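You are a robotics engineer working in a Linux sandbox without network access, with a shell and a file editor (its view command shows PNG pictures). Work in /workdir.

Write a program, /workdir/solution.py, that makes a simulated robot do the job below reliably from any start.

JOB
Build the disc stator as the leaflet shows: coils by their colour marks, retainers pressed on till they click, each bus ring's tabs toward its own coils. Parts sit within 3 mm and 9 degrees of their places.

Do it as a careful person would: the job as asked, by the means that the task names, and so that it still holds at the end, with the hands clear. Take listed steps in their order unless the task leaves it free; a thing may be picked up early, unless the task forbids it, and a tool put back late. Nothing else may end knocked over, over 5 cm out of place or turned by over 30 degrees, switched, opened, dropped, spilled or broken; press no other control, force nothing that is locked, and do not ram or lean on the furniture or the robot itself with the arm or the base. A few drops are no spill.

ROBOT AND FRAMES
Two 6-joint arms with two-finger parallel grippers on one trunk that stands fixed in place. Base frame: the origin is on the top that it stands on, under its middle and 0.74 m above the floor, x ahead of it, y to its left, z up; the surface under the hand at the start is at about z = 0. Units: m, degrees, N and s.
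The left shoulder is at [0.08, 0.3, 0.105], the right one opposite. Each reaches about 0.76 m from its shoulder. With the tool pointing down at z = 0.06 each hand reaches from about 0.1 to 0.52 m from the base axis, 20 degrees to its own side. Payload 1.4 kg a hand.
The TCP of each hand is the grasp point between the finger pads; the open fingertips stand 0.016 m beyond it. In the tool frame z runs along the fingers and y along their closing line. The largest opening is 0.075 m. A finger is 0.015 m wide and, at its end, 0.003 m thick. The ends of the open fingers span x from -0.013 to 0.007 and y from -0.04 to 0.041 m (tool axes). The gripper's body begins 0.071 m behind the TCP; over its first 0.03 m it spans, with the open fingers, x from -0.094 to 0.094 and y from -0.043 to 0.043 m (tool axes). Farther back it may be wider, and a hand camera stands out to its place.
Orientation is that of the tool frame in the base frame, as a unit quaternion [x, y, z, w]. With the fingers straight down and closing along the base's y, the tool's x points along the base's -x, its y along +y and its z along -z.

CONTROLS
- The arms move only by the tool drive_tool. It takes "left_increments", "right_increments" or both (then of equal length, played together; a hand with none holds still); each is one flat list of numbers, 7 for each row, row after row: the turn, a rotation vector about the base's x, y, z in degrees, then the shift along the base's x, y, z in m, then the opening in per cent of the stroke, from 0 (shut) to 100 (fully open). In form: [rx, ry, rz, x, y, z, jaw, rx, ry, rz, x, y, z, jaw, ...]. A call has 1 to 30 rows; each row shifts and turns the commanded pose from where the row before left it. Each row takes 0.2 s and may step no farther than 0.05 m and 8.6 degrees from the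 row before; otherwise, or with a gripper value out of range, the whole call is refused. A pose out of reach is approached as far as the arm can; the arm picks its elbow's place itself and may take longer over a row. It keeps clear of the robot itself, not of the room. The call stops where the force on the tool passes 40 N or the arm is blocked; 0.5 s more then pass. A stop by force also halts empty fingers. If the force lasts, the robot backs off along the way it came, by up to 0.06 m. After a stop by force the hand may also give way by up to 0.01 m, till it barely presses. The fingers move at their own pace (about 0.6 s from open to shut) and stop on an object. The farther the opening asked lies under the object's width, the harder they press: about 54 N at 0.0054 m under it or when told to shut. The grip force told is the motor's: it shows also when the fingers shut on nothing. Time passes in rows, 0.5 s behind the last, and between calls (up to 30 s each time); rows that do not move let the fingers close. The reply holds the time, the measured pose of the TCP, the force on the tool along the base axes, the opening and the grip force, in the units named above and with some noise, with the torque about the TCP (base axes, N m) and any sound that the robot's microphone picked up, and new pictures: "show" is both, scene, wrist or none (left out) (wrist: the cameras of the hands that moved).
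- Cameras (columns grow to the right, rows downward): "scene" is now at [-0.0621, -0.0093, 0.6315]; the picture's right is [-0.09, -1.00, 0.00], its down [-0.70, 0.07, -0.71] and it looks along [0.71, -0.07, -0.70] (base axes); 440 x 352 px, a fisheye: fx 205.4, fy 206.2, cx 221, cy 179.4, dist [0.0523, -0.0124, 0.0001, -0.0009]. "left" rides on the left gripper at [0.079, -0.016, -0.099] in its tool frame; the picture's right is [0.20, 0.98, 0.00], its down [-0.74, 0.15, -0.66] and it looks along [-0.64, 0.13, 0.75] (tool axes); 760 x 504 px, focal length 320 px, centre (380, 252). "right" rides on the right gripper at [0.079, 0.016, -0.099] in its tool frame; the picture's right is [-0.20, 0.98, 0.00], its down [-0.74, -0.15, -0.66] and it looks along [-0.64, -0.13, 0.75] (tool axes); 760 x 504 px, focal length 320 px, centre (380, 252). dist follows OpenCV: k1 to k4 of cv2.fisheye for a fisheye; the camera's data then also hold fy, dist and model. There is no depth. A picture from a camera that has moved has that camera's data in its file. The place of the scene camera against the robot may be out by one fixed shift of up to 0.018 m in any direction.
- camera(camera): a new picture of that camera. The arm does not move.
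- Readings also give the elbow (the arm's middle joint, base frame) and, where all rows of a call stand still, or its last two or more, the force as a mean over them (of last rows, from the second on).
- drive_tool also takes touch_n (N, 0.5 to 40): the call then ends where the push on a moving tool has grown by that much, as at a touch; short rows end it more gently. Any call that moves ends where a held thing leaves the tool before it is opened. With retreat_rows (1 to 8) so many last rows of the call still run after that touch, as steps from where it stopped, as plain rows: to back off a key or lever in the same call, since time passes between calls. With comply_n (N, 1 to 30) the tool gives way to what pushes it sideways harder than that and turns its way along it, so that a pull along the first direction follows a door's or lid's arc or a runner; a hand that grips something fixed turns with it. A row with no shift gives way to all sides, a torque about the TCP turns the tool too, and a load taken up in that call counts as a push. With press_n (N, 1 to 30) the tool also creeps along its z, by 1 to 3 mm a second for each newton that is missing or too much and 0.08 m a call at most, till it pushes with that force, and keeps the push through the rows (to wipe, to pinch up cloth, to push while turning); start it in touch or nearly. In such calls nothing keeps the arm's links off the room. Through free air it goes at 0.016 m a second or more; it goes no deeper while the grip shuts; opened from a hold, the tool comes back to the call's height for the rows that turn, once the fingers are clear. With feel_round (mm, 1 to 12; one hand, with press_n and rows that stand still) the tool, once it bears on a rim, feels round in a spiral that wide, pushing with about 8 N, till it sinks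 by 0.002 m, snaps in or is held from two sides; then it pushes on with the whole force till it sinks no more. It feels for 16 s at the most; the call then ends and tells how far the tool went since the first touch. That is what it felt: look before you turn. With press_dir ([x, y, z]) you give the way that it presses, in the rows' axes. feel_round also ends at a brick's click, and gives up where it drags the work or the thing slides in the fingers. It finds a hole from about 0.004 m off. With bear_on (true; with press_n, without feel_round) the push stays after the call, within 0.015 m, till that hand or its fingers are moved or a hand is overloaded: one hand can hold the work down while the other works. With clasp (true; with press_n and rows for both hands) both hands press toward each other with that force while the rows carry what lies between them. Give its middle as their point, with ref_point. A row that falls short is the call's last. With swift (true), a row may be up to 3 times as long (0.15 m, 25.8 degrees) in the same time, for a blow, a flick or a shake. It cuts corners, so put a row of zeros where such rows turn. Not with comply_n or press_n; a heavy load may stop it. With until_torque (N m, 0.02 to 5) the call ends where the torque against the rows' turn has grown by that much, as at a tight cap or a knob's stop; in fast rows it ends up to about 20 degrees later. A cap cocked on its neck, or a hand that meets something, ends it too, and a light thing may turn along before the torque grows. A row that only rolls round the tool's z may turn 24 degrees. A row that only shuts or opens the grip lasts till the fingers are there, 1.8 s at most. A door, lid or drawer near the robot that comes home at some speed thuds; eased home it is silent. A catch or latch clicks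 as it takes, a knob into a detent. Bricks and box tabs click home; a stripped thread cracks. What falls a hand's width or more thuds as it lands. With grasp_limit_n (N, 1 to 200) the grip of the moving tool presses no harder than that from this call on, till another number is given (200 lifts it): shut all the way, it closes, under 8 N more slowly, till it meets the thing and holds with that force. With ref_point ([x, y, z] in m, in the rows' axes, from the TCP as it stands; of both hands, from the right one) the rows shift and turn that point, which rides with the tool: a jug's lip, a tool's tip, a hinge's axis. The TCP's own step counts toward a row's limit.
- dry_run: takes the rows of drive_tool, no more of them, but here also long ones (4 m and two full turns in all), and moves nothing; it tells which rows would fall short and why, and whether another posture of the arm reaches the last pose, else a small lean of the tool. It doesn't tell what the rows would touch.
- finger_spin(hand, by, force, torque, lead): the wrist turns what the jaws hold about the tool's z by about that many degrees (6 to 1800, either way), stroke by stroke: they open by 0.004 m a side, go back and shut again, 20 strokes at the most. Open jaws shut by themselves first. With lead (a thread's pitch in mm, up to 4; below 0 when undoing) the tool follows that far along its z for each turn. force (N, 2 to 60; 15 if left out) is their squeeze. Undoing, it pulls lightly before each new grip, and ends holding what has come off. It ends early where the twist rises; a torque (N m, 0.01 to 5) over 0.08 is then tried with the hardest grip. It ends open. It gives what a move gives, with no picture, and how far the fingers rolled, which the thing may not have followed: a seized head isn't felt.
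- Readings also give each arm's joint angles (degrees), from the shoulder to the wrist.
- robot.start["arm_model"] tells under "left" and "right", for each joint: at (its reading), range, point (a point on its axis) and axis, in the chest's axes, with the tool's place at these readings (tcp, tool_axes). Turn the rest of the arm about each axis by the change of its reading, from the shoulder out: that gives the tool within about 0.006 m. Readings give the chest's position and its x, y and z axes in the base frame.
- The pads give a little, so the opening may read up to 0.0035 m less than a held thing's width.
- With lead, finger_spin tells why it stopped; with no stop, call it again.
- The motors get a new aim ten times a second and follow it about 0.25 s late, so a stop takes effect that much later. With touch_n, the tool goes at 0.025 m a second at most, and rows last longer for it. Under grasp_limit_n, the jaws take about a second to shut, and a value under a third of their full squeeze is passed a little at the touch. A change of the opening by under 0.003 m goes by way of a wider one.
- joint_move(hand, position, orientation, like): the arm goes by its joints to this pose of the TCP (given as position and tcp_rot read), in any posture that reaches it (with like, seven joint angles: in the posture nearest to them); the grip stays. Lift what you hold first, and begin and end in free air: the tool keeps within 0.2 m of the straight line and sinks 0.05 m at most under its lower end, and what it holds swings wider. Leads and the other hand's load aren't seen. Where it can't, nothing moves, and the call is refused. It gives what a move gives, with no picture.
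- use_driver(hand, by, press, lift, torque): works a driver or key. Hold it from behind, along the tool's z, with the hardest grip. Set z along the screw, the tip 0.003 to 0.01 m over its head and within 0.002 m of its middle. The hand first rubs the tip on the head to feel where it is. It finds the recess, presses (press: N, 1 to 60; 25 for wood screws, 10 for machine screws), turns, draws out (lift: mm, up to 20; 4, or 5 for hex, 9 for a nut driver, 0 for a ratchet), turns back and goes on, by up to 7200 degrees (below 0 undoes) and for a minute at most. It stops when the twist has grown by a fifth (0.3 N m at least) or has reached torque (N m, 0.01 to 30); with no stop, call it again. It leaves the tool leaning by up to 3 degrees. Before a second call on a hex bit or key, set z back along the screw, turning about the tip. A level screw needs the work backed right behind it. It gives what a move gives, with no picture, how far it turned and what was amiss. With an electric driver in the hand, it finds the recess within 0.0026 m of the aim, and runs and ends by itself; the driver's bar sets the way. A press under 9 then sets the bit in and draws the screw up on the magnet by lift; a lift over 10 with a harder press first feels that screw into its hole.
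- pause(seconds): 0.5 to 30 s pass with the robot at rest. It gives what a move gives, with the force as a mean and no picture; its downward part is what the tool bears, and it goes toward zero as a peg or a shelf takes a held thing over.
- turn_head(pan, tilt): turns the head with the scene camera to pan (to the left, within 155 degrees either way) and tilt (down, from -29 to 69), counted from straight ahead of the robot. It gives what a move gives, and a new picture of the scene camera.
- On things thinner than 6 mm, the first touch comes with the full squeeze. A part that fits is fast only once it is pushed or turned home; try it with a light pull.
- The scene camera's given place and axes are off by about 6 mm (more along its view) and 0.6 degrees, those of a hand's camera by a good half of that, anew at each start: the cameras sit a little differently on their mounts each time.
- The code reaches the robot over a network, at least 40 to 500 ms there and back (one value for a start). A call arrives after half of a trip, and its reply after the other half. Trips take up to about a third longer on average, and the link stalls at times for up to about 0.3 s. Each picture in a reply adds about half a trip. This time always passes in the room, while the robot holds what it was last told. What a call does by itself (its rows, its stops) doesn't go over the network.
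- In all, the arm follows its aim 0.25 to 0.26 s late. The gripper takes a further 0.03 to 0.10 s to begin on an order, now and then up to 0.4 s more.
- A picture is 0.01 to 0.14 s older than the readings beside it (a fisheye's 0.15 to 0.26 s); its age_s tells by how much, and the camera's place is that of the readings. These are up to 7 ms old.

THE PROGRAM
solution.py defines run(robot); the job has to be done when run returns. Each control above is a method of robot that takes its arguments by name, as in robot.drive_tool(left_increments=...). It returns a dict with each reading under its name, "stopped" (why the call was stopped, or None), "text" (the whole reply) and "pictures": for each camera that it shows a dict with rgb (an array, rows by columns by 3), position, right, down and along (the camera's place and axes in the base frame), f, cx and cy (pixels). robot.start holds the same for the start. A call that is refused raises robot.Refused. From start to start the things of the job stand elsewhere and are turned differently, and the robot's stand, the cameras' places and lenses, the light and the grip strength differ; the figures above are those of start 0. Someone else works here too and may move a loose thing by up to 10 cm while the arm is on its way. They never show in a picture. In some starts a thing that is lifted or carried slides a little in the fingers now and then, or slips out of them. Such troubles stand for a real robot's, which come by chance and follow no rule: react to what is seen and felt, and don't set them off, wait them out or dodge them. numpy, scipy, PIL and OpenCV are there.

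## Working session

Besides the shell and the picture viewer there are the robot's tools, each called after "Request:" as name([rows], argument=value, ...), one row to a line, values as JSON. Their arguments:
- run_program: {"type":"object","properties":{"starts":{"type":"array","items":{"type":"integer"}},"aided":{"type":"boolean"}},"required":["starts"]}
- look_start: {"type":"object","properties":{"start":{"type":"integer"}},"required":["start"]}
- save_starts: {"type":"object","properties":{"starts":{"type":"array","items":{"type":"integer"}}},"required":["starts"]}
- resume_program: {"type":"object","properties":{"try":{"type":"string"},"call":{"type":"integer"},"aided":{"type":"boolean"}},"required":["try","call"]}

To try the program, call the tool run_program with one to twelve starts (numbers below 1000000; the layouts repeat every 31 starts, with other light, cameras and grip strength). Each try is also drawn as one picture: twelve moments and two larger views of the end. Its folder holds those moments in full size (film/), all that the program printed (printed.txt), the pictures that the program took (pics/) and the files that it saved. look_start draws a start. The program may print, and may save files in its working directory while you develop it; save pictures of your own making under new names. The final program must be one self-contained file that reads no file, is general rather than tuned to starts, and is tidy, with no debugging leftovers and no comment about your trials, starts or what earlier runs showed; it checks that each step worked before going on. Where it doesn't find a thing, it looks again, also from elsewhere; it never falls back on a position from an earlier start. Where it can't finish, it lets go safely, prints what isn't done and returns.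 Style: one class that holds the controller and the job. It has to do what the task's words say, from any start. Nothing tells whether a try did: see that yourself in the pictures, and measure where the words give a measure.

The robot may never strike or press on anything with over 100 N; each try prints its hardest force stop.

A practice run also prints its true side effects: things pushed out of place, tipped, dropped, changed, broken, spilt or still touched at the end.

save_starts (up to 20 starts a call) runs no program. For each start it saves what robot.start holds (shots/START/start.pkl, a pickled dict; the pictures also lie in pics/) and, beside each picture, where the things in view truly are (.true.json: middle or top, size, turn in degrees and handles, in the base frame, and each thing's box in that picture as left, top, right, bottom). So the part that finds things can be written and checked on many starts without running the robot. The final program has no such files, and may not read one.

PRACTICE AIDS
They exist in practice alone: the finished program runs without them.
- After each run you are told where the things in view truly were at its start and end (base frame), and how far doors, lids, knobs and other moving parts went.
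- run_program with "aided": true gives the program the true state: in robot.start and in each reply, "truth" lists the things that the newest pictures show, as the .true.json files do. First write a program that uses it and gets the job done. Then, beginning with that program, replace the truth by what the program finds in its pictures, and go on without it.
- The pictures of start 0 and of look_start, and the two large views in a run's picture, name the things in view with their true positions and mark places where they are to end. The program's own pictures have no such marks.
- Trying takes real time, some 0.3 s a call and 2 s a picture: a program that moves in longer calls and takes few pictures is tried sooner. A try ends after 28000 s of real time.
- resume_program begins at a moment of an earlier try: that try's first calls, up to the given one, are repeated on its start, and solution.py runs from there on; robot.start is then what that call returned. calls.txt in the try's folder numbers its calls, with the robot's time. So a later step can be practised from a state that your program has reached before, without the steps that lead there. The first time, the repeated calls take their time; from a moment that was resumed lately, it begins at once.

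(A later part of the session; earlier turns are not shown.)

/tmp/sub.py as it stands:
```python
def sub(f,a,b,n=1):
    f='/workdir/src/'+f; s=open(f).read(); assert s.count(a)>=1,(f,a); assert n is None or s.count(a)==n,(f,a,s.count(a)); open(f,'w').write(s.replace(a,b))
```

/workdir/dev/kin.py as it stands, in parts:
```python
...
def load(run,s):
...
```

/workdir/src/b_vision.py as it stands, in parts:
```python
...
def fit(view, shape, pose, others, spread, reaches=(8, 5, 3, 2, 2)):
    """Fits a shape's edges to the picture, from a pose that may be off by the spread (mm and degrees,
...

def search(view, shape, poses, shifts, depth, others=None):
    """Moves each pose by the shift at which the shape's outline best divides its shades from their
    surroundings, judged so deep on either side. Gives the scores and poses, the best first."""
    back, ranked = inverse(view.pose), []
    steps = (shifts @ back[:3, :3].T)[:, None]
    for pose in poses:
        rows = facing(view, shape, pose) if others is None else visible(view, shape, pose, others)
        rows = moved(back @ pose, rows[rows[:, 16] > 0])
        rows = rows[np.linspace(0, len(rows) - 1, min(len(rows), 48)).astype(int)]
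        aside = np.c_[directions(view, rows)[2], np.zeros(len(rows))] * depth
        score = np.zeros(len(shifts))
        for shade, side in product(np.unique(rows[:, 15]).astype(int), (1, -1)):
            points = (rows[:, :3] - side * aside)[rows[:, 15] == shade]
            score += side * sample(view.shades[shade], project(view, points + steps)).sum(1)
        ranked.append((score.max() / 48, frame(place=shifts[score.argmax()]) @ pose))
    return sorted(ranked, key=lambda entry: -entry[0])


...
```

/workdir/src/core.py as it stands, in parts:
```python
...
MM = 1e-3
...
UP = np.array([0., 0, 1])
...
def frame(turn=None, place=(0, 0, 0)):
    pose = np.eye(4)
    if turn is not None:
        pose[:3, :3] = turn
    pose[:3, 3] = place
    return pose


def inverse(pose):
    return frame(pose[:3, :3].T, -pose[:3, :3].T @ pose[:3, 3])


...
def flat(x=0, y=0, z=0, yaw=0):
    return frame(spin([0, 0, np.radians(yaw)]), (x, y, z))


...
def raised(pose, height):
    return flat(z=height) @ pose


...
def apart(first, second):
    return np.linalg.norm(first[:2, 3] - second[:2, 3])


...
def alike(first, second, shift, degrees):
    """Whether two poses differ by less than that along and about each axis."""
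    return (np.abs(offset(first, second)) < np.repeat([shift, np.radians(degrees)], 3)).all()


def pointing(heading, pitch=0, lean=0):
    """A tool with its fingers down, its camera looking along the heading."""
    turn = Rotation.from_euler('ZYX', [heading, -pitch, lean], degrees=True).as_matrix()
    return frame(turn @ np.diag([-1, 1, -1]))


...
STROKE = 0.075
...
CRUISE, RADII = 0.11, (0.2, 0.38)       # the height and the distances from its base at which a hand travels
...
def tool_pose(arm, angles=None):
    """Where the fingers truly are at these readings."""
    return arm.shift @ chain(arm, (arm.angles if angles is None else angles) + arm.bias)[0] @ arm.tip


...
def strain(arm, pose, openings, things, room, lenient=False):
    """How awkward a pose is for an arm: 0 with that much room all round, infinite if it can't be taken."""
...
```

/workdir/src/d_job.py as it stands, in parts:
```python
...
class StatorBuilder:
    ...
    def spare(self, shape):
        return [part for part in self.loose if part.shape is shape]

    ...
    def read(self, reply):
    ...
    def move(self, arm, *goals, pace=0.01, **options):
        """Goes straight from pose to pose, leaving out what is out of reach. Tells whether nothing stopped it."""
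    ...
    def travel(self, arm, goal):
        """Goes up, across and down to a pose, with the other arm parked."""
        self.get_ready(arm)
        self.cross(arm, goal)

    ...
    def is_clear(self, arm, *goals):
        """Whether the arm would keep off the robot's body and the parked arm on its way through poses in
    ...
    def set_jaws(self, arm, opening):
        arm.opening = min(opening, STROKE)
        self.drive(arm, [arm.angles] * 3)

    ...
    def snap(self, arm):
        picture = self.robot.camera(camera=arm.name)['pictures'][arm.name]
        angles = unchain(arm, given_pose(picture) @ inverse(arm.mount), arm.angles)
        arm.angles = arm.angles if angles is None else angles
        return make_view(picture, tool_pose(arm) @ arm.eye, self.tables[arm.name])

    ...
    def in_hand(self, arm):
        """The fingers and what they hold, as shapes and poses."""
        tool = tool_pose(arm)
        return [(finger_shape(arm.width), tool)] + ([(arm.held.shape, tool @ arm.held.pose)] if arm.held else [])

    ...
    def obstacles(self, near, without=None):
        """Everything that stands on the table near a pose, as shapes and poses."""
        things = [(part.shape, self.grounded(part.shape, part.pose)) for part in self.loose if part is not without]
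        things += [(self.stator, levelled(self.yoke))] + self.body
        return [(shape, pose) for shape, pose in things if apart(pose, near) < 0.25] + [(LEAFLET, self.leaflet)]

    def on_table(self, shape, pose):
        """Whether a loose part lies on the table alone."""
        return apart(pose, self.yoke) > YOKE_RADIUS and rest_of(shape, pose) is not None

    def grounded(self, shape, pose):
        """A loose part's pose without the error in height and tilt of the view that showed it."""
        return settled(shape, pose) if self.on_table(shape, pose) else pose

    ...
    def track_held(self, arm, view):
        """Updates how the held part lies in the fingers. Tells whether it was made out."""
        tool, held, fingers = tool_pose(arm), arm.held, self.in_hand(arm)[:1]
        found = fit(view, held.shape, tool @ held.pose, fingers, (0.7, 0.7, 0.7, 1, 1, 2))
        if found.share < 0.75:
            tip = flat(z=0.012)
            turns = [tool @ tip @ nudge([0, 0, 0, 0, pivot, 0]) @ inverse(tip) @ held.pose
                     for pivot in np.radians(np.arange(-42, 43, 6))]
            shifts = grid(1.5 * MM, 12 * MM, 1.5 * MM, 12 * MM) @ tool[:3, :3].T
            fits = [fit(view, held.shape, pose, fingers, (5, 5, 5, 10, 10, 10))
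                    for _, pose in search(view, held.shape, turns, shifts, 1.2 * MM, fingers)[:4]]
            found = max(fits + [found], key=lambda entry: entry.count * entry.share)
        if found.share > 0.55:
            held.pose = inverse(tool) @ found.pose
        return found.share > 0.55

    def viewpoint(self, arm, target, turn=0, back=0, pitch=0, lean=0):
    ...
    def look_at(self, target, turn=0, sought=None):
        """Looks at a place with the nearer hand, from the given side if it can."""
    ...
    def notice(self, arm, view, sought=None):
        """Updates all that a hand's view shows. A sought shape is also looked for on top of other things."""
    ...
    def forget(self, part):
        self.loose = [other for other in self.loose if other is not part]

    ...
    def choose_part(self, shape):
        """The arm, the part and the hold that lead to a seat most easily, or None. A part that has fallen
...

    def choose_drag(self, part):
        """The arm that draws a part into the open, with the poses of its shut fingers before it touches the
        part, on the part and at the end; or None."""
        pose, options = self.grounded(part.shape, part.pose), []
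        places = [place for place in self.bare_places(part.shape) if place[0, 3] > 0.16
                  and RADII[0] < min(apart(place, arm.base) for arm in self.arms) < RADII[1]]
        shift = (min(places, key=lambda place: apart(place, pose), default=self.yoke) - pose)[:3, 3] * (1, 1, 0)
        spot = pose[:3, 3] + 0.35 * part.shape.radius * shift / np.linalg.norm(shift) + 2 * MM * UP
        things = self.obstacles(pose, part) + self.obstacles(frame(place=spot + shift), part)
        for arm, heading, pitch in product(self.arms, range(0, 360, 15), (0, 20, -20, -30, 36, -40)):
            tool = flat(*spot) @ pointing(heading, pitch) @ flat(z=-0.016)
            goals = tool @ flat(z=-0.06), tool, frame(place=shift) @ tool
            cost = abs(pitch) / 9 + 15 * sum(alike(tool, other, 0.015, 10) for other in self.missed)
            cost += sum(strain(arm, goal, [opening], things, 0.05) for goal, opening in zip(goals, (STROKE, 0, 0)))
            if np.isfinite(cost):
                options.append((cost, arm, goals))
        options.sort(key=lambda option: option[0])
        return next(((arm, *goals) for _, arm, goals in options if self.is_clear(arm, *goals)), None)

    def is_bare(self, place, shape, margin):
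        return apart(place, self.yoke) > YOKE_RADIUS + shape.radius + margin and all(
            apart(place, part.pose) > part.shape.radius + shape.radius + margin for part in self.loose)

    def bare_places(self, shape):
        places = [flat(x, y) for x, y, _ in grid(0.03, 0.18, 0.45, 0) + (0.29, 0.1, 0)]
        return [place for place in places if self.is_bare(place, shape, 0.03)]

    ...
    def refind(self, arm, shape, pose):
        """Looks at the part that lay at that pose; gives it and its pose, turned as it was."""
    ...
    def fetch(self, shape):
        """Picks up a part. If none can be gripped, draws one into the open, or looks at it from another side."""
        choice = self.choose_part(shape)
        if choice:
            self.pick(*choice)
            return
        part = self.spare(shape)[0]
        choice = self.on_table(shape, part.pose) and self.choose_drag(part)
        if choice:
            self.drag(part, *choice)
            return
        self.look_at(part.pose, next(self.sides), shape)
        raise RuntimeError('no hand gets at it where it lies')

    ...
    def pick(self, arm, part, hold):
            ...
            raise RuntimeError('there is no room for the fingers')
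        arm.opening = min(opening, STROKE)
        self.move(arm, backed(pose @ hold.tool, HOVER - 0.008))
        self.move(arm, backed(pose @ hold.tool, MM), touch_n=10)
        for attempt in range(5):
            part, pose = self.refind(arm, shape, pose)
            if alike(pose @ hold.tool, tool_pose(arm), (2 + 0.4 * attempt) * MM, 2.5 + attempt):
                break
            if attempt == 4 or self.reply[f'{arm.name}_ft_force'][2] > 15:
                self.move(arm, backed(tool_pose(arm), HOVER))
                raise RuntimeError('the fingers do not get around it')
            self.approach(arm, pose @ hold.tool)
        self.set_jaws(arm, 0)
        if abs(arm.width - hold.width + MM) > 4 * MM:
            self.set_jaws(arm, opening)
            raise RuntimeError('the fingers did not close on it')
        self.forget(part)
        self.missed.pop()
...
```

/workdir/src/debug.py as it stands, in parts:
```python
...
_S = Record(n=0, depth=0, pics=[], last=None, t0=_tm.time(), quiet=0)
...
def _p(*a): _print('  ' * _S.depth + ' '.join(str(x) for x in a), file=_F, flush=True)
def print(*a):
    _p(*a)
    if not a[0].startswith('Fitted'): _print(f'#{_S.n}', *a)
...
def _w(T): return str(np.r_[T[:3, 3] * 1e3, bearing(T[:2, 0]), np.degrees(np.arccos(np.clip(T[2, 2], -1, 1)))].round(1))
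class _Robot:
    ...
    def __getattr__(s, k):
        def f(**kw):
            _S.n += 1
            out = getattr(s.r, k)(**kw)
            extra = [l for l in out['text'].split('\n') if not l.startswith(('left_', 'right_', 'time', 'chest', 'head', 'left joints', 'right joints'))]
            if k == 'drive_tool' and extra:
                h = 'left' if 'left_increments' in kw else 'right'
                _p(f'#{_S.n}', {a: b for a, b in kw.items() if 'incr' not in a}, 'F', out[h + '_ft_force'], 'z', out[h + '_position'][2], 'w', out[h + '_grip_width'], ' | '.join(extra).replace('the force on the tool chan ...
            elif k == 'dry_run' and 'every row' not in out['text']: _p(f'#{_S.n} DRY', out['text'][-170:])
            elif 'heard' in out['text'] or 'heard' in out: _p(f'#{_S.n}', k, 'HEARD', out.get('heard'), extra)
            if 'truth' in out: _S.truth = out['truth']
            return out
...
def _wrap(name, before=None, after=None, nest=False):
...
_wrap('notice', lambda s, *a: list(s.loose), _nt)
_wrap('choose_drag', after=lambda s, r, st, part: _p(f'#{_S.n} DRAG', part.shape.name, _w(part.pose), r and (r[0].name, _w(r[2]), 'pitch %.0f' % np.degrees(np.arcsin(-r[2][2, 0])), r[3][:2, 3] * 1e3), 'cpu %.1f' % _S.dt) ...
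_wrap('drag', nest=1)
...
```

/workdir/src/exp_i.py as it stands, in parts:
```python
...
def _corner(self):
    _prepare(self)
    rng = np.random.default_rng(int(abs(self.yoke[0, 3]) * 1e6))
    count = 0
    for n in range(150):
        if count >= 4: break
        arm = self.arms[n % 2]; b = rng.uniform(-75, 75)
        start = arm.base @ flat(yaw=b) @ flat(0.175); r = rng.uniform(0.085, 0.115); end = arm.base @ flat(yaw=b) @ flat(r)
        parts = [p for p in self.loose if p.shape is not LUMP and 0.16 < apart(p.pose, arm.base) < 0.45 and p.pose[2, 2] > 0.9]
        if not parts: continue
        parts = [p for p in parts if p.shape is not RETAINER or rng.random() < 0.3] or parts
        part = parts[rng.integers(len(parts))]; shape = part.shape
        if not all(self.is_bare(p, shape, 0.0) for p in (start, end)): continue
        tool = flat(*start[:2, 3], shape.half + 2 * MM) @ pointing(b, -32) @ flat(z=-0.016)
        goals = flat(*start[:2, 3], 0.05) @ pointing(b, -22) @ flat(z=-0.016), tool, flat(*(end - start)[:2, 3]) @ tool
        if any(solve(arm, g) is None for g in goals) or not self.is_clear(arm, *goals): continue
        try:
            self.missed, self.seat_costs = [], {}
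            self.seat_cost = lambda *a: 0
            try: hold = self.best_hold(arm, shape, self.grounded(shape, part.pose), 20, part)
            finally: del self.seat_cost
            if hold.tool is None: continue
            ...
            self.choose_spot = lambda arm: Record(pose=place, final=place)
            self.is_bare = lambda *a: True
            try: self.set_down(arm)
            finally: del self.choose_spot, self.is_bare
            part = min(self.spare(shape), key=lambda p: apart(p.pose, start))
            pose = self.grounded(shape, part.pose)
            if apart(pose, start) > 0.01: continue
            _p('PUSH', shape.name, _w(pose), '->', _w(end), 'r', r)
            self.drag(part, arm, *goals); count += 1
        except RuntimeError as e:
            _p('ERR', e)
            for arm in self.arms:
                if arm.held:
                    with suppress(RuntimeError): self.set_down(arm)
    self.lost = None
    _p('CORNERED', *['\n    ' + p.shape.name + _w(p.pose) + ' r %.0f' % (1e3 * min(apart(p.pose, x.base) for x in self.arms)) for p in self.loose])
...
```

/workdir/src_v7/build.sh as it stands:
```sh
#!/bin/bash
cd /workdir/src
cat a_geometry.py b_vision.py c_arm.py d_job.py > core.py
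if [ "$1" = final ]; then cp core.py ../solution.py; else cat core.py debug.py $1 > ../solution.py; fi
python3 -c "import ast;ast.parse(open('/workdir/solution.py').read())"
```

```bash
cd /workdir/src; cat > /tmp/e1.py <<'EOF'
exec(open('/tmp/sub.py').read())
sub('d_job.py', '''        """Updates how the held part lies in the fingers. Tells whether it was made out."""
        tool, held, fingers = tool_pose(arm), arm.held, self.in_hand(arm)[:1]
        found = fit(view, held.shape, tool @ held.pose, fingers, (0.7, 0.7, 0.7, 1, 1, 2))
        if found.share < 0.75:
''', '''        """Updates how the held part lies in the fingers, where it may have slid down or pivoted. Tells
        whether it was made out."""
        tool, held, fingers = tool_pose(arm), arm.held, self.in_hand(arm)[:1]
        found = fit(view, held.shape, tool @ held.pose, fingers, (0.7, 0.7, 0.7, 1, 1, 2))
        if found.share < 0.8:
            poses = [raised(tool @ held.pose, -slide * MM) for slide in (2.5, 5, 7.5)]
            found = bettered(found, [fit(view, held.shape, pose, fingers, (1, 1, 2, 2, 2, 2), (5, 3, 2, 2))
                                     for pose in poses])
        if found.share < 0.75:
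''')
sub('d_job.py', '''            fits = [fit(view, held.shape, pose, fingers, (5, 5, 5, 10, 10, 10))
                    for _, pose in search(view, held.shape, turns, shifts, 1.2 * MM, fingers)[:4]]
            found = max(fits + [found], key=lambda entry: entry.count * entry.share)
        if found.share > 0.55:
            held.pose = inverse(tool) @ found.pose
        return found.share > 0.55
''', '''            found = bettered(found, [fit(view, held.shape, pose, fingers, (5, 5, 5, 10, 10, 10))
                                     for _, pose in search(view, held.shape, turns, shifts, 1.2 * MM, fingers)[:4]])
        if found.share > 0.5:
            held.pose = inverse(tool) @ found.pose
        return found.share > 0.5
''')
sub('b_vision.py', '''def search(view, shape, poses, shifts, depth, others=None):''', '''def bettered(found, others):
    """A fit, or the best of the others if that is clearly better."""
    return max([found] + [other for other in others if other.share > found.share + 0.09 and other.count >= 35],
               key=lambda entry: entry.share)


def search(view, shape, poses, shifts, depth, others=None):''')
# drags
sub('d_job.py', '''        spot = pose[:3, 3] + 0.35 * part.shape.radius * shift / np.linalg.norm(shift) + 2 * MM * UP
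        things = self.obstacles(pose, part) + self.obstacles(frame(place=spot + shift), part)
        for arm, heading, pitch in product(self.arms, range(0, 360, 15), (0, 20, -20, -30, 36, -40)):
            tool = flat(*spot) @ pointing(heading, pitch) @ flat(z=-0.016)
            goals = tool @ flat(z=-0.06), tool, frame(place=shift) @ tool
            cost = abs(pitch) / 9 + 15 * sum(alike(tool, other, 0.015, 10) for other in self.missed)
''', '''        ahead = part.shape.radius * shift / np.linalg.norm(shift)
        things = self.obstacles(pose, part) + self.obstacles(frame(place=shift) @ pose, part)
        for arm, heading, pitch, lead in product(self.arms, range(0, 360, 15), (0, 20, -20, -30, 36, -40), (0, 0.35)):
            tool = flat(*pose[:2, 3], 6 * MM) @ flat(*lead * ahead) @ pointing(heading, pitch) @ flat(z=-0.016)
            goals = tool @ flat(z=-0.07), tool, frame(place=shift) @ tool
            cost = abs(pitch) / 9 + 20 * lead + 15 * sum(alike(tool, other, 0.008, 10) for other in self.missed)
''')
sub('d_job.py', '''        """Picks up a part. If none can be gripped, draws one into the open, or looks at it from another side."""
        choice = self.choose_part(shape)
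''', '''        """Picks up a part. If none can be gripped, or after each few misses, draws one into the open, or looks
        at it from another side."""
        choice = len(self.missed) % 5 < 4 and self.choose_part(shape)
''')
EOF
python3 /tmp/e1.py; grep -n "def fetch" -A 34 d_job.py
```

```text
574:    def fetch(self, shape):
575-        """Picks up a part. If none can be gripped, or after each few misses, draws one into the open, or looks
576-        at it from another side."""
577-        choice = len(self.missed) % 5 < 4 and self.choose_part(shape)
578-        if choice:
579-            self.pick(*choice)
580-            return
581-        part = self.spare(shape)[0]
582-        choice = self.on_table(shape, part.pose) and self.choose_drag(part)
583-        if choice:
584-            self.drag(part, *choice)
585-            return
586-        self.look_at(part.pose, next(self.sides), shape)
587-        raise RuntimeError('no hand gets at it where it lies')
588-
589-    def drag(self, part, arm, above, start, end):
590-        """Shifts a part over the table with the shut fingertips pressed on it."""
591-        shape, pose = part.shape, self.grounded(part.shape, part.pose)
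592-        self.missed.append(start)
593-        self.travel(arm, above)
594-        part, now = self.refind(arm, shape, pose)
595-        start, shift = frame(place=(now - pose)[:3, 3]) @ start, end @ inverse(start)
596-        self.set_jaws(arm, 0)
597-        self.move(arm, raised(start, pose[2, 3] + 0.01), raised(start, -0.01), pace=0.003, touch_n=4)
598-        self.move(arm, shift @ tool_pose(arm), pace=0.005, press_n=3, press_dir=[0, 0, -1])
599-        self.move(arm, backed(tool_pose(arm), HOVER))
600-        self.set_jaws(arm, STROKE)
601-        self.forget(part)
602-        self.lost = shift @ pose
603-        self.notice(arm, self.snap(arm))
604-
605-    def pick(self, arm, part, hold):
606-        shape, pose, opening = part.shape, self.grounded(part.shape, part.pose), hold.width + PLAY
607-        self.missed.append(pose @ hold.tool)
608-        self.travel(arm, backed(pose @ hold.tool, HOVER))
```

```bash
cd /workdir/src; cat > /tmp/e2.py <<'EOF'
exec(open('/tmp/sub.py').read())
s=open('d_job.py').read()
a=s.index('    def fetch(self, shape):'); b=s.index('    def pick(self, arm, part, hold):')
s=s[:a]+'''    def fetch(self, shape):
        """Picks up a part. If no hold is found, or after each few misses, draws one into the open instead."""
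        ways = [(self.choose_part, self.pick), (self.choose_drag, self.drag)]
        for choose, action in reversed(ways) if len(self.missed) % 5 == 4 else ways:
            choice = choose(shape)
            if choice:
                action(*choice)
                return
        self.look_at(self.spare(shape)[0].pose, next(self.sides), shape)
        raise RuntimeError('no hand gets at it where it lies')

    def drag(self, arm, part, above, start, end):
        """Shifts a part over the table with the shut fingertips in its opening, or pressed on its top."""
        shape, pose = part.shape, self.grounded(part.shape, part.pose)
        self.missed.append(start)
        self.travel(arm, above)
        part, now = self.refind(arm, shape, pose)
        start, shift = frame(place=(now - pose)[:3, 3]) @ start, end @ inverse(start)
        self.set_jaws(arm, 0)
        self.move(arm, raised(start, 2 * pose[2, 3] + 6 * MM), raised(start, -0.015), pace=0.003, touch_n=4)
        self.move(arm, shift @ tool_pose(arm), pace=0.005, press_n=3, press_dir=[0, 0, -1])
        self.move(arm, tool_pose(arm) @ inverse(start) @ flat(*(start - above)[:3, 3] * 0) @ start @ flat(z=-0.06))
        self.set_jaws(arm, STROKE)
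        self.forget(part)
        self.lost = shift @ pose
        self.notice(arm, self.snap(arm))

'''.replace("tool_pose(arm) @ inverse(start) @ flat(*(start - above)[:3, 3] * 0) @ start @ flat(z=-0.06)","tool_pose(arm) @ flat(z=-0.06)")+s[b:]
a=s.index('    def choose_drag(self, part):'); b=s.index('    def is_bare(self')
s=s[:a]+'''    def choose_drag(self, shape):
        """The arm and the part that it draws into the open, with the poses of its shut fingers before they
        touch the part, on the part and at the end; or None."""
        part = min(self.spare(shape), key=lambda part: min(apart(part.pose, place) for _, place in self.body))
        places = [place for place in self.bare_places(shape) if place[0, 3] > 0.16
                  and RADII[0] < min(apart(place, arm.base) for arm in self.arms) < RADII[1]]
        if not (places and self.on_table(shape, part.pose)):
            return None
        spot, options = flat(*part.pose[:2, 3], 6 * MM), []
        shift = np.r_[(min(places, key=lambda place: apart(place, spot)) - spot)[:2, 3], 0]
        ahead = shape.radius * shift / np.linalg.norm(shift)
        things = self.obstacles(spot, part) + self.obstacles(flat(*shift) @ spot, part)
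        for arm, heading, pitch, lead in product(self.arms, range(0, 360, 15), (0, 20, -20, -30, 36, -40), (0, 0.35)):
            tool = flat(*lead * ahead) @ spot @ pointing(heading, pitch) @ flat(z=-0.016)
            goals = tool @ flat(z=-0.07), tool, flat(*shift) @ tool
            cost = abs(pitch) / 9 + 20 * lead + 15 * sum(alike(tool, other, 0.008, 10) for other in self.missed)
            cost += sum(strain(arm, goal, [opening], things, 0.05) for goal, opening in zip(goals, (STROKE, 0, 0)))
            if np.isfinite(cost):
                options.append((cost, arm, goals))
        options.sort(key=lambda option: option[0])
        return next(((arm, part, *goals) for _, arm, goals in options if self.is_clear(arm, *goals)), None)

'''+s[b:]
open('d_job.py','w').write(s)
sub('d_job.py', """            if attempt == 4 or self.reply[f'{arm.name}_ft_force'][2] > 15:
""", """            if attempt == 4 or self.reply[f'{arm.name}_ft_force'][2] > 15 or "robot's body" in self.reply['text']:
""")
sub('debug.py', """_wrap('choose_drag', after=lambda s, r, st, part: _p(f'#{_S.n} DRAG', part.shape.name, _w(part.pose), r and (r[0].name, _w(r[2]), 'pitch %.0f' % np.degrees(np.arcsin(-r[2][2, 0])), r[3][:2, 3] * 1e3), 'cpu %.1f' % _S.dt))""",
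"""_wrap('choose_drag', after=lambda s, r, st, shape: _p(f'#{_S.n} DRAG', shape.name, r and (_w(r[1].pose), r[0].name, _w(r[3]), 'pitch %.0f' % np.degrees(np.arcsin(-r[3][2, 0])), 'lead %.0f' % (1e3 * apart(r[3] @ flat(z=0.016), r[1].pose)), r[4][:2, 3] * 1e3), 'cpu %.1f' % _S.dt))""")
sub('debug.py', "if k == 'drive_tool' and extra:", "if k == 'drive_tool' and ([l for l in extra if not l.startswith('stops so far') or '|' in l] or 'press_n' in kw):")
sub('exp_i.py', "self.drag(part, arm, *goals); count += 1", "self.drag(arm, part, *goals); count += 1")
sub('exp_i.py', "b = rng.uniform(-75, 75)", "b = rng.uniform(-35 if n % 2 else -75, 75)")
sub('exp_i.py', "shape.half + 2 * MM)", "6 * MM)")
EOF
python3 /tmp/e2.py; ./build.sh exp_i.py; awk 'length>120' core.py; grep -n "stops so far" /workdir/runs/038_start4/printed.txt | head -2; python3 - <<'EOF'
import pickle
s=pickle.load(open('/workdir/shots/0/start.pkl','rb')); print(s['text'][-900:])
EOF
```

```text
time: 0.0
left_position: [0.3987, 0.2975, 0.1333]
left_tcp_rot: [-0.003, 1.0, -0.003, 0.002]
left_ft_force: [-0.1, 0.0, 0.0]
left_wrist_torque: [0.01, 0.01, 0.0]
left_grip_width: 0.0749
left_grasp_force: 0.1
left_joint angles: [0.2, 24.9, 0.0, 72.2, 82.6, 89.7, 0.5]
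left_elbow: [0.1929, 0.2996, 0.345]
right_position: [0.3983, -0.2974, 0.1307]
right_tcp_rot: [0.003, 1.0, 0.002, 0.001]
right_ft_force: [-0.3, 0.4, 0.6]
right_wrist_torque: [-0.01, 0.02, 0.04]
right_grip_width: 0.0748
right_grasp_force: 0.1
right_joint angles: [0.2, 24.8, 0.0, 72.8, 82.2, 89.8, 0.6]
right_elbow: [0.1919, -0.3005, 0.344]
chest position: [0.0001, -0.0001, 0.105]
chest axes: [[1.0, 0.0, 0.0], [0.0, 1.0, 0.0], [0.0, 0.0, 1.0]]
head pan, tilt: [-5.4, 44.8]
```

Request:
run_program(starts=[0,2,3,4,5,6,7,8], aided=true)

```text
start 0: the program ran to its end; ended at 1355 s after 915 calls; force stops 0; side effects: none; picture: runs/039_start0/film.png
truly, at the start (base frame, m): red coil middle [0.279, 0.255, 0.016], turned -112.0 degrees; blue coil middle [0.295, 0.453, 0.016], turned -147.0 degrees; blue coil middle [0.404, 0.217, 0.016], turned -14.0 degrees; red coil middle [0.487, 0.355, 0.016], turned -97.0 degrees; yellow coil middle [0.399, 0.371, 0.016], turned -2.0 degrees; red bus ring middle [0.536, -0.26, 0.004], turned 101.0 degrees; yellow bus ring middle [0.337, -0.374, 0.004], turned 71.0 degrees; blue bus ring middle [0.193, -0.174, 0.004], turned -128.0 degrees; coil retainer middle [0.187, 0.02, 0.006], turned 146.0 degrees; coil retainer middle [0.394, -0.1, 0.006], turned -157.0 degrees; coil retainer middle [0.26, -0.099, 0.006], turned 152.0 degrees; coil retainer middle [0.383, -0.152, 0.006], turned -175.0 degrees; coil retainer middle [0.491, -0.116, 0.006], turned -172.0 degrees; coil retainer middle [0.312, -0.204, 0.006], turned -123.0 degrees; stator yoke middle [0.32, 0.08, 0.034], turned -90.0 degrees; leaflet middle [0.648, 0.08, 0.133], turned -86.0 degrees
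truly, at the end (base frame, m): red coil middle [0.32, 0.029, 0.026], turned -90.0 degrees; yellow coil middle [0.276, 0.106, 0.026], turned 150.0 degrees; blue coil middle [0.276, 0.054, 0.026], turned -150.0 degrees; blue coil middle [0.364, 0.105, 0.026], turned 30.0 degrees; red coil middle [0.321, 0.131, 0.026], turned 91.0 degrees; yellow coil middle [0.364, 0.054, 0.026], turned -30.0 degrees; red bus ring middle [0.32, 0.08, 0.041], turned -90.0 degrees; yellow bus ring middle [0.32, 0.08, 0.049], turned -30.0 degrees; blue bus ring middle [0.32, 0.08, 0.057], turned 30.0 degrees; coil retainer middle [0.32, 0.131, 0.04], turned 143.0 degrees; coil retainer middle [0.276, 0.054, 0.04], turned 149.0 degrees; coil retainer middle [0.276, 0.105, 0.04], turned 89.0 degrees; coil retainer middle [0.32, 0.029, 0.04], turned -173.0 degrees; coil retainer middle [0.364, 0.054, 0.04], turned 93.0 degrees; coil retainer middle [0.364, 0.105, 0.04], turned -56.0 degrees; stator yoke middle [0.32, 0.08, 0.034], turned -90.0 degrees
#762 Planning afresh for a retainer: the arm was held up on its way.
#915 The stator is built.
#915 cpu 92 real 1141

start 2: the program ran to its end; ended at 1236 s after 840 calls; force stops 0; side effects: none; picture: runs/039_start2/film.png
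truly, at the start (base frame, m): red coil middle [0.209, 0.225, 0.016], turned 170.0 degrees; yellow coil middle [0.176, 0.377, 0.016], turned 111.0 degrees; blue coil middle [0.446, 0.257, 0.016], turned -175.0 degrees; red coil middle [0.37, 0.395, 0.016], turned 55.0 degrees; yellow coil middle [0.42, 0.476, 0.016], turned 112.0 degrees; red bus ring middle [0.368, -0.269, 0.004], turned 150.0 degrees; yellow bus ring middle [0.286, -0.351, 0.004], turned 84.0 degrees; blue bus ring middle [0.13, -0.204, 0.004], turned 60.0 degrees; coil retainer middle [0.199, -0.105, 0.006], turned -12.0 degrees; coil retainer middle [0.19, -0.02, 0.006], turned 30.0 degrees; coil retainer middle [0.313, -0.062, 0.006], turned 171.0 degrees; coil retainer middle [0.224, -0.232, 0.006], turned -108.0 degrees; coil retainer middle [0.32, -0.119, 0.006], turned -33.0 degrees; coil retainer middle [0.375, -0.187, 0.006], turned 155.0 degrees; stator yoke middle [0.32, 0.08, 0.034], turned -90.0 degrees; leaflet middle [0.634, 0.094, 0.133], turned -83.0 degrees
truly, at the end (base frame, m): red coil middle [0.32, 0.132, 0.026], turned 90.0 degrees; yellow coil middle [0.364, 0.055, 0.026], turned -30.0 degrees; blue coil middle [0.276, 0.054, 0.026], turned -150.0 degrees; blue coil middle [0.364, 0.105, 0.026], turned 30.0 degrees; red coil middle [0.32, 0.029, 0.026], turned -89.0 degrees; yellow coil middle [0.276, 0.106, 0.026], turned 150.0 degrees; red bus ring middle [0.32, 0.08, 0.041], turned 90.0 degrees; yellow bus ring middle [0.32, 0.08, 0.049], turned -30.0 degrees; blue bus ring middle [0.32, 0.08, 0.057], turned -150.0 degrees; coil retainer middle [0.32, 0.131, 0.04], turned -74.0 degrees; coil retainer middle [0.364, 0.054, 0.04], turned -115.0 degrees; coil retainer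 middle [0.364, 0.105, 0.04], turned -23.0 degrees; coil retainer middle [0.276, 0.054, 0.04], turned -168.0 degrees; coil retainer middle [0.32, 0.029, 0.04], turned 27.0 degrees; coil retainer middle [0.276, 0.105, 0.04], turned 97.0 degrees; stator yoke middle [0.32, 0.08, 0.034], turned -90.0 degrees
#255 Planning afresh for a red coil: the fingers do not get around it.
#272 Planning afresh for a red coil: the fingers do not get around it.
#288 Planning afresh for a red coil: the fingers do not get around it.
#305 Planning afresh for a red coil: the fingers do not get around it.
#333 Planning afresh for a red coil: it slipped out of the fingers.
#840 The stator is built.
#840 cpu 94 real 1033

start 3: the program ran to its end; ended at 1358 s after 721 calls; force stops 0; side effects: none; picture: runs/039_start3/film.png
truly, at the start (base frame, m): red coil middle [0.313, 0.279, 0.016], turned 73.0 degrees; yellow coil middle [0.324, 0.415, 0.016], turned -52.0 degrees; blue coil middle [0.469, 0.191, 0.016], turned 92.0 degrees; red coil middle [0.446, 0.397, 0.016], turned 50.0 degrees; yellow coil middle [0.507, 0.471, 0.016], turned -116.0 degrees; red bus ring middle [0.394, -0.226, 0.004], turned -136.0 degrees; yellow bus ring middle [0.263, -0.39, 0.004], turned -26.0 degrees; blue bus ring middle [0.175, -0.23, 0.004], turned 97.0 degrees; coil retainer middle [0.18, -0.025, 0.006], turned 5.0 degrees; coil retainer middle [0.208, -0.14, 0.006], turned 127.0 degrees; coil retainer middle [0.249, -0.013, 0.006], turned -167.0 degrees; coil retainer middle [0.34, -0.07, 0.006], turned -123.0 degrees; coil retainer middle [0.396, -0.048, 0.006], turned 176.0 degrees; coil retainer middle [0.367, -0.152, 0.006], turned 95.0 degrees; stator yoke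 middle [0.32, 0.13, 0.034], turned -90.0 degrees; leaflet middle [0.645, 0.195, 0.133], turned -89.0 degrees
truly, at the end (base frame, m): red coil middle [0.321, 0.079, 0.026], turned -90.0 degrees; yellow coil middle [0.276, 0.155, 0.026], turned 150.0 degrees; blue coil middle [0.276, 0.104, 0.026], turned -150.0 degrees; blue coil middle [0.365, 0.155, 0.026], turned 31.0 degrees; red coil middle [0.32, 0.182, 0.026], turned 90.0 degrees; yellow coil middle [0.364, 0.105, 0.026], turned -30.0 degrees; blue bus ring middle [0.32, 0.13, 0.057], turned -149.0 degrees; coil retainer middle [0.276, 0.155, 0.04], turned 67.0 degrees; coil retainer middle [0.364, 0.155, 0.04], turned 159.0 degrees; coil retainer middle [0.32, 0.181, 0.04], turned -104.0 degrees; coil retainer middle [0.276, 0.104, 0.04], turned -154.0 degrees; coil retainer middle [0.32, 0.079, 0.04], turned 171.0 degrees; coil retainer middle [0.364, 0.104, 0.04], turned 70.0 degrees; stator yoke middle [0.32, 0.13, 0.034], turned -90.0 degrees
#615 Planning afresh for a retainer: it slipped out of the fingers.
#721 The stator is built.
#721 cpu 74 real 1037

start 4: the program ran to its end; ended at 1085 s after 774 calls; force stops 0; side effects: none; picture: runs/039_start4/film.png
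truly, at the start (base frame, m): red coil middle [0.312, 0.271, 0.016], turned -98.0 degrees; yellow coil middle [0.326, 0.358, 0.016], turned 45.0 degrees; blue coil middle [0.183, 0.565, 0.016], turned -128.0 degrees; blue coil middle [0.465, 0.27, 0.016], turned 9.0 degrees; red coil middle [0.445, 0.437, 0.016], turned -65.0 degrees; yellow coil middle [0.526, 0.404, 0.016], turned -103.0 degrees; red bus ring middle [0.356, -0.221, 0.004], turned 133.0 degrees; yellow bus ring middle [0.34, -0.345, 0.004], turned -22.0 degrees; blue bus ring middle [0.24, -0.258, 0.004], turned 145.0 degrees; coil retainer middle [0.151, 0.086, 0.006], turned -115.0 degrees; coil retainer middle [0.168, -0.072, 0.006], turned 144.0 degrees; coil retainer middle [0.402, -0.126, 0.006], turned -139.0 degrees; coil retainer middle [0.349, -0.144, 0.006], turned -175.0 degrees; coil retainer middle [0.469, 0.027, 0.006], turned -106.0 degrees; coil retainer middle [0.491, -0.172, 0.006], turned -170.0 degrees; stator yoke middle [0.32, 0.08, 0.034], turned -90.0 degrees
truly, at the end (base frame, m): red coil middle [0.32, 0.029, 0.026], turned -90.0 degrees; yellow coil middle [0.364, 0.054, 0.026], turned -30.0 degrees; blue coil middle [0.365, 0.106, 0.026], turned 30.0 degrees; blue coil middle [0.276, 0.054, 0.026], turned -150.0 degrees; red coil middle [0.32, 0.131, 0.026], turned 90.0 degrees; yellow coil middle [0.276, 0.106, 0.026], turned 150.0 degrees; red bus ring middle [0.32, 0.08, 0.041], turned -90.0 degrees; yellow bus ring middle [0.32, 0.08, 0.049], turned -30.0 degrees; blue bus ring middle [0.32, 0.08, 0.057], turned -150.0 degrees; coil retainer middle [0.32, 0.131, 0.04], turned -105.0 degrees; coil retainer middle [0.276, 0.105, 0.04], turned 143.0 degrees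; coil retainer middle [0.276, 0.054, 0.04], turned -51.0 degrees; coil retainer middle [0.364, 0.105, 0.04], turned -14.0 degrees; coil retainer middle [0.364, 0.054, 0.04], turned -78.0 degrees; coil retainer middle [0.32, 0.029, 0.04], turned -52.0 degrees; stator yoke middle [0.32, 0.08, 0.034], turned -90.0 degrees
#774 The stator is built.
#774 cpu 70 real 925

start 5: the program ran to its end; ended at 1079 s after 833 calls; force stops 0; side effects: none; picture: runs/039_start5/film.png
truly, at the start (base frame, m): red coil middle [0.287, 0.267, 0.016], turned 101.0 degrees; yellow coil middle [0.165, 0.292, 0.016], turned -55.0 degrees; blue coil middle [0.4, 0.26, 0.016], turned 68.0 degrees; red coil middle [0.483, 0.348, 0.016], turned -85.0 degrees; yellow coil middle [0.42, 0.479, 0.016], turned 3.0 degrees; red bus ring middle [0.418, -0.234, 0.004], turned -8.0 degrees; yellow bus ring middle [0.374, -0.352, 0.004], turned 46.0 degrees; blue bus ring middle [0.197, -0.261, 0.004], turned -12.0 degrees; coil retainer middle [0.222, -0.133, 0.006], turned -179.0 degrees; coil retainer middle [0.164, -0.069, 0.006], turned -150.0 degrees; coil retainer middle [0.372, -0.077, 0.006], turned -155.0 degrees; coil retainer middle [0.327, -0.225, 0.006], turned -116.0 degrees; coil retainer middle [0.446, 0.044, 0.006], turned -85.0 degrees; coil retainer middle [0.502, -0.108, 0.006], turned -122.0 degrees; stator yoke middle [0.32, 0.08, 0.034], turned -90.0 degrees; leaflet middle [0.642, 0.182, 0.133], turned -94.0 degrees
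truly, at the end (base frame, m): red coil middle [0.321, 0.131, 0.026], turned 91.0 degrees; yellow coil middle [0.276, 0.105, 0.026], turned 150.0 degrees; blue coil middle [0.276, 0.054, 0.026], turned -150.0 degrees; blue coil middle [0.365, 0.106, 0.026], turned 30.0 degrees; red coil middle [0.321, 0.029, 0.026], turned -90.0 degrees; yellow coil middle [0.365, 0.054, 0.026], turned -30.0 degrees; red bus ring middle [0.32, 0.08, 0.041], turned 90.0 degrees; yellow bus ring middle [0.32, 0.08, 0.049], turned -30.0 degrees; blue bus ring middle [0.32, 0.08, 0.057], turned 30.0 degrees; coil retainer middle [0.276, 0.105, 0.04], turned -23.0 degrees; coil retainer middle [0.364, 0.105, 0.04], turned -60.0 degrees; coil retainer middle [0.32, 0.029, 0.04], turned -154.0 degrees; coil retainer middle [0.276, 0.054, 0.04], turned -126.0 degrees; coil retainer middle [0.32, 0.131, 0.04], turned 123.0 degrees; coil retainer middle [0.364, 0.054, 0.04], turned -135.0 degrees; stator yoke middle [0.32, 0.08, 0.034], turned -90.0 degrees
#259 Planning afresh for a red coil: it slipped out of the fingers.
#833 The stator is built.
#833 cpu 79 real 965

start 6: the program ran to its end; ended at 1084 s after 739 calls; force stops 0; side effects: none; picture: runs/039_start6/film.png
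truly, at the start (base frame, m): red coil middle [0.289, 0.229, 0.016], turned -42.0 degrees; yellow coil middle [0.194, 0.348, 0.016], turned 104.0 degrees; blue coil middle [0.347, 0.316, 0.016], turned -142.0 degrees; red coil middle [0.529, 0.35, 0.016], turned 92.0 degrees; yellow coil middle [0.366, 0.42, 0.016], turned -141.0 degrees; red bus ring middle [0.319, -0.209, 0.004], turned -126.0 degrees; yellow bus ring middle [0.251, -0.352, 0.004], turned 6.0 degrees; blue bus ring middle [0.096, -0.084, 0.004], turned -155.0 degrees; coil retainer middle [0.134, 0.004, 0.006], turned -104.0 degrees; coil retainer middle [0.171, -0.101, 0.006], turned -173.0 degrees; coil retainer middle [0.244, -0.047, 0.006], turned -72.0 degrees; coil retainer middle [0.306, -0.135, 0.006], turned -62.0 degrees; coil retainer middle [0.398, 0.031, 0.006], turned -67.0 degrees; coil retainer middle [0.306, -0.058, 0.006], turned 57.0 degrees; stator yoke middle [0.27, 0.08, 0.034], turned -90.0 degrees; leaflet middle [0.592, 0.008, 0.133], turned -93.0 degrees
truly, at the end (base frame, m): red coil middle [0.27, 0.131, 0.026], turned 90.0 degrees; yellow coil middle [0.314, 0.054, 0.026], turned -30.0 degrees; blue coil middle [0.315, 0.106, 0.026], turned 30.0 degrees; blue coil middle [0.226, 0.054, 0.026], turned -150.0 degrees; red coil middle [0.27, 0.029, 0.026], turned -89.0 degrees; yellow coil middle [0.226, 0.105, 0.026], turned 150.0 degrees; red bus ring middle [0.27, 0.08, 0.041], turned -90.0 degrees; yellow bus ring middle [0.27, 0.08, 0.049], turned -30.0 degrees; blue bus ring middle [0.27, 0.08, 0.057], turned 30.0 degrees; coil retainer middle [0.226, 0.055, 0.04], turned -157.0 degrees; coil retainer middle [0.226, 0.106, 0.04], turned -171.0 degrees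; coil retainer middle [0.27, 0.029, 0.04], turned 168.0 degrees; coil retainer middle [0.314, 0.106, 0.04], turned 143.0 degrees; coil retainer middle [0.27, 0.131, 0.04], turned 162.0 degrees; coil retainer middle [0.314, 0.055, 0.04], turned 83.0 degrees; stator yoke middle [0.27, 0.08, 0.034], turned -90.0 degrees
#739 The stator is built.
#739 cpu 70 real 929

start 7: the program ran to its end; ended at 1599 s after 1014 calls; force stops 0; side effects: none; picture: runs/039_start7/film.png
truly, at the start (base frame, m): red coil middle [0.362, 0.365, 0.016], turned 157.0 degrees; yellow coil middle [0.197, 0.341, 0.016], turned -24.0 degrees; blue coil middle [0.229, 0.555, 0.016], turned -32.0 degrees; blue coil middle [0.455, 0.373, 0.016], turned -41.0 degrees; yellow coil middle [0.312, 0.448, 0.016], turned -98.0 degrees; red bus ring middle [0.401, -0.163, 0.004], turned -64.0 degrees; yellow bus ring middle [0.457, -0.3, 0.004], turned -162.0 degrees; blue bus ring middle [0.111, -0.173, 0.004], turned -58.0 degrees; coil retainer middle [0.22, 0.033, 0.006], turned 116.0 degrees; coil retainer middle [0.166, -0.088, 0.006], turned -97.0 degrees; coil retainer middle [0.441, 0.061, 0.006], turned 175.0 degrees; coil retainer middle [0.296, -0.013, 0.006], turned 147.0 degrees; coil retainer middle [0.348, 0.034, 0.006], turned -169.0 degrees; coil retainer middle [0.387, -0.079, 0.006], turned -122.0 degrees; stator yoke middle [0.32, 0.18, 0.034], turned -90.0 degrees; leaflet middle [0.641, 0.168, 0.133], turned -90.0 degrees
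truly, at the end (base frame, m): red coil middle [0.32, 0.231, 0.026], turned 90.0 degrees; yellow coil middle [0.276, 0.205, 0.026], turned 150.0 degrees; blue coil middle [0.276, 0.154, 0.026], turned -150.0 degrees; blue coil middle [0.365, 0.205, 0.026], turned 30.0 degrees; red coil middle [0.321, 0.129, 0.026], turned -90.0 degrees; yellow coil middle [0.364, 0.155, 0.026], turned -30.0 degrees; red bus ring middle [0.32, 0.18, 0.041], turned -90.0 degrees; yellow bus ring middle [0.32, 0.18, 0.049], turned 150.0 degrees; blue bus ring middle [0.32, 0.18, 0.057], turned -150.0 degrees; coil retainer middle [0.364, 0.205, 0.04], turned 149.0 degrees; coil retainer middle [0.276, 0.154, 0.04], turned 144.0 degrees; coil retainer middle [0.276, 0.205, 0.04], turned 86.0 degrees; coil retainer middle [0.364, 0.154, 0.04], turned -169.0 degrees; coil retainer middle [0.32, 0.231, 0.04], turned 10.0 degrees; coil retainer middle [0.32, 0.129, 0.04], turned -106.0 degrees; stator yoke middle [0.32, 0.18, 0.034], turned -90.0 degrees
#195 Planning afresh for a red coil: it is no longer as it lay.
#206 Planning afresh for a red coil: the fingers do not get around it.
#217 Planning afresh for a red coil: it is no longer as it lay.
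#322 Planning afresh for a red coil: the fingers do not get around it.
#379 Planning afresh for a red coil: the fingers do not get around it.
#797 Planning afresh for a retainer: the arm was held up on its way.
#1014 The stator is built.
#1014 cpu 190 real 1366

start 8: the program ran to its end; ended at 1082 s after 690 calls; force stops 0; side effects: none; picture: runs/039_start8/film.png
truly, at the start (base frame, m): red coil middle [0.237, 0.219, 0.016], turned -15.0 degrees; yellow coil middle [0.304, 0.252, 0.016], turned -5.0 degrees; blue coil middle [0.215, 0.296, 0.016], turned 176.0 degrees; blue coil middle [0.42, 0.231, 0.016], turned 135.0 degrees; red coil middle [0.38, 0.371, 0.016], turned -167.0 degrees; yellow coil middle [0.48, 0.507, 0.016], turned -162.0 degrees; red bus ring middle [0.463, -0.217, 0.004], turned 112.0 degrees; yellow bus ring middle [0.371, -0.386, 0.004], turned 10.0 degrees; blue bus ring middle [0.25, -0.25, 0.004], turned 49.0 degrees; coil retainer middle [0.254, -0.088, 0.006], turned 159.0 degrees; coil retainer middle [0.222, -0.151, 0.006], turned -87.0 degrees; coil retainer middle [0.311, -0.052, 0.006], turned -61.0 degrees; coil retainer middle [0.309, -0.175, 0.006], turned -161.0 degrees; coil retainer middle [0.464, 0.087, 0.006], turned -96.0 degrees; coil retainer middle [0.444, -0.062, 0.006], turned -110.0 degrees; stator yoke middle [0.32, 0.08, 0.034], turned -90.0 degrees
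truly, at the end (base frame, m): red coil middle [0.321, 0.131, 0.026], turned 90.0 degrees; yellow coil middle [0.364, 0.055, 0.026], turned -30.0 degrees; blue coil middle [0.364, 0.105, 0.026], turned 30.0 degrees; blue coil middle [0.276, 0.054, 0.026], turned -150.0 degrees; red coil middle [0.321, 0.029, 0.026], turned -90.0 degrees; yellow coil middle [0.276, 0.105, 0.026], turned 150.0 degrees; red bus ring middle [0.32, 0.08, 0.041], turned -90.0 degrees; yellow bus ring middle [0.32, 0.08, 0.049], turned 150.0 degrees; blue bus ring middle [0.32, 0.08, 0.057], turned 30.0 degrees; coil retainer middle [0.276, 0.106, 0.04], turned 118.0 degrees; coil retainer middle [0.32, 0.029, 0.04], turned 151.0 degrees; coil retainer middle [0.32, 0.131, 0.04], turned -175.0 degrees; coil retainer middle [0.364, 0.055, 0.04], turned 94.0 degrees; coil retainer middle [0.276, 0.055, 0.04], turned -127.0 degrees; coil retainer middle [0.364, 0.106, 0.04], turned 176.0 degrees; stator yoke middle [0.32, 0.08, 0.034], turned -90.0 degrees
#595 Planning afresh for a yellow bus ring: the arm was held up on its way.
#690 The stator is built.
#690 cpu 67 real 868
```

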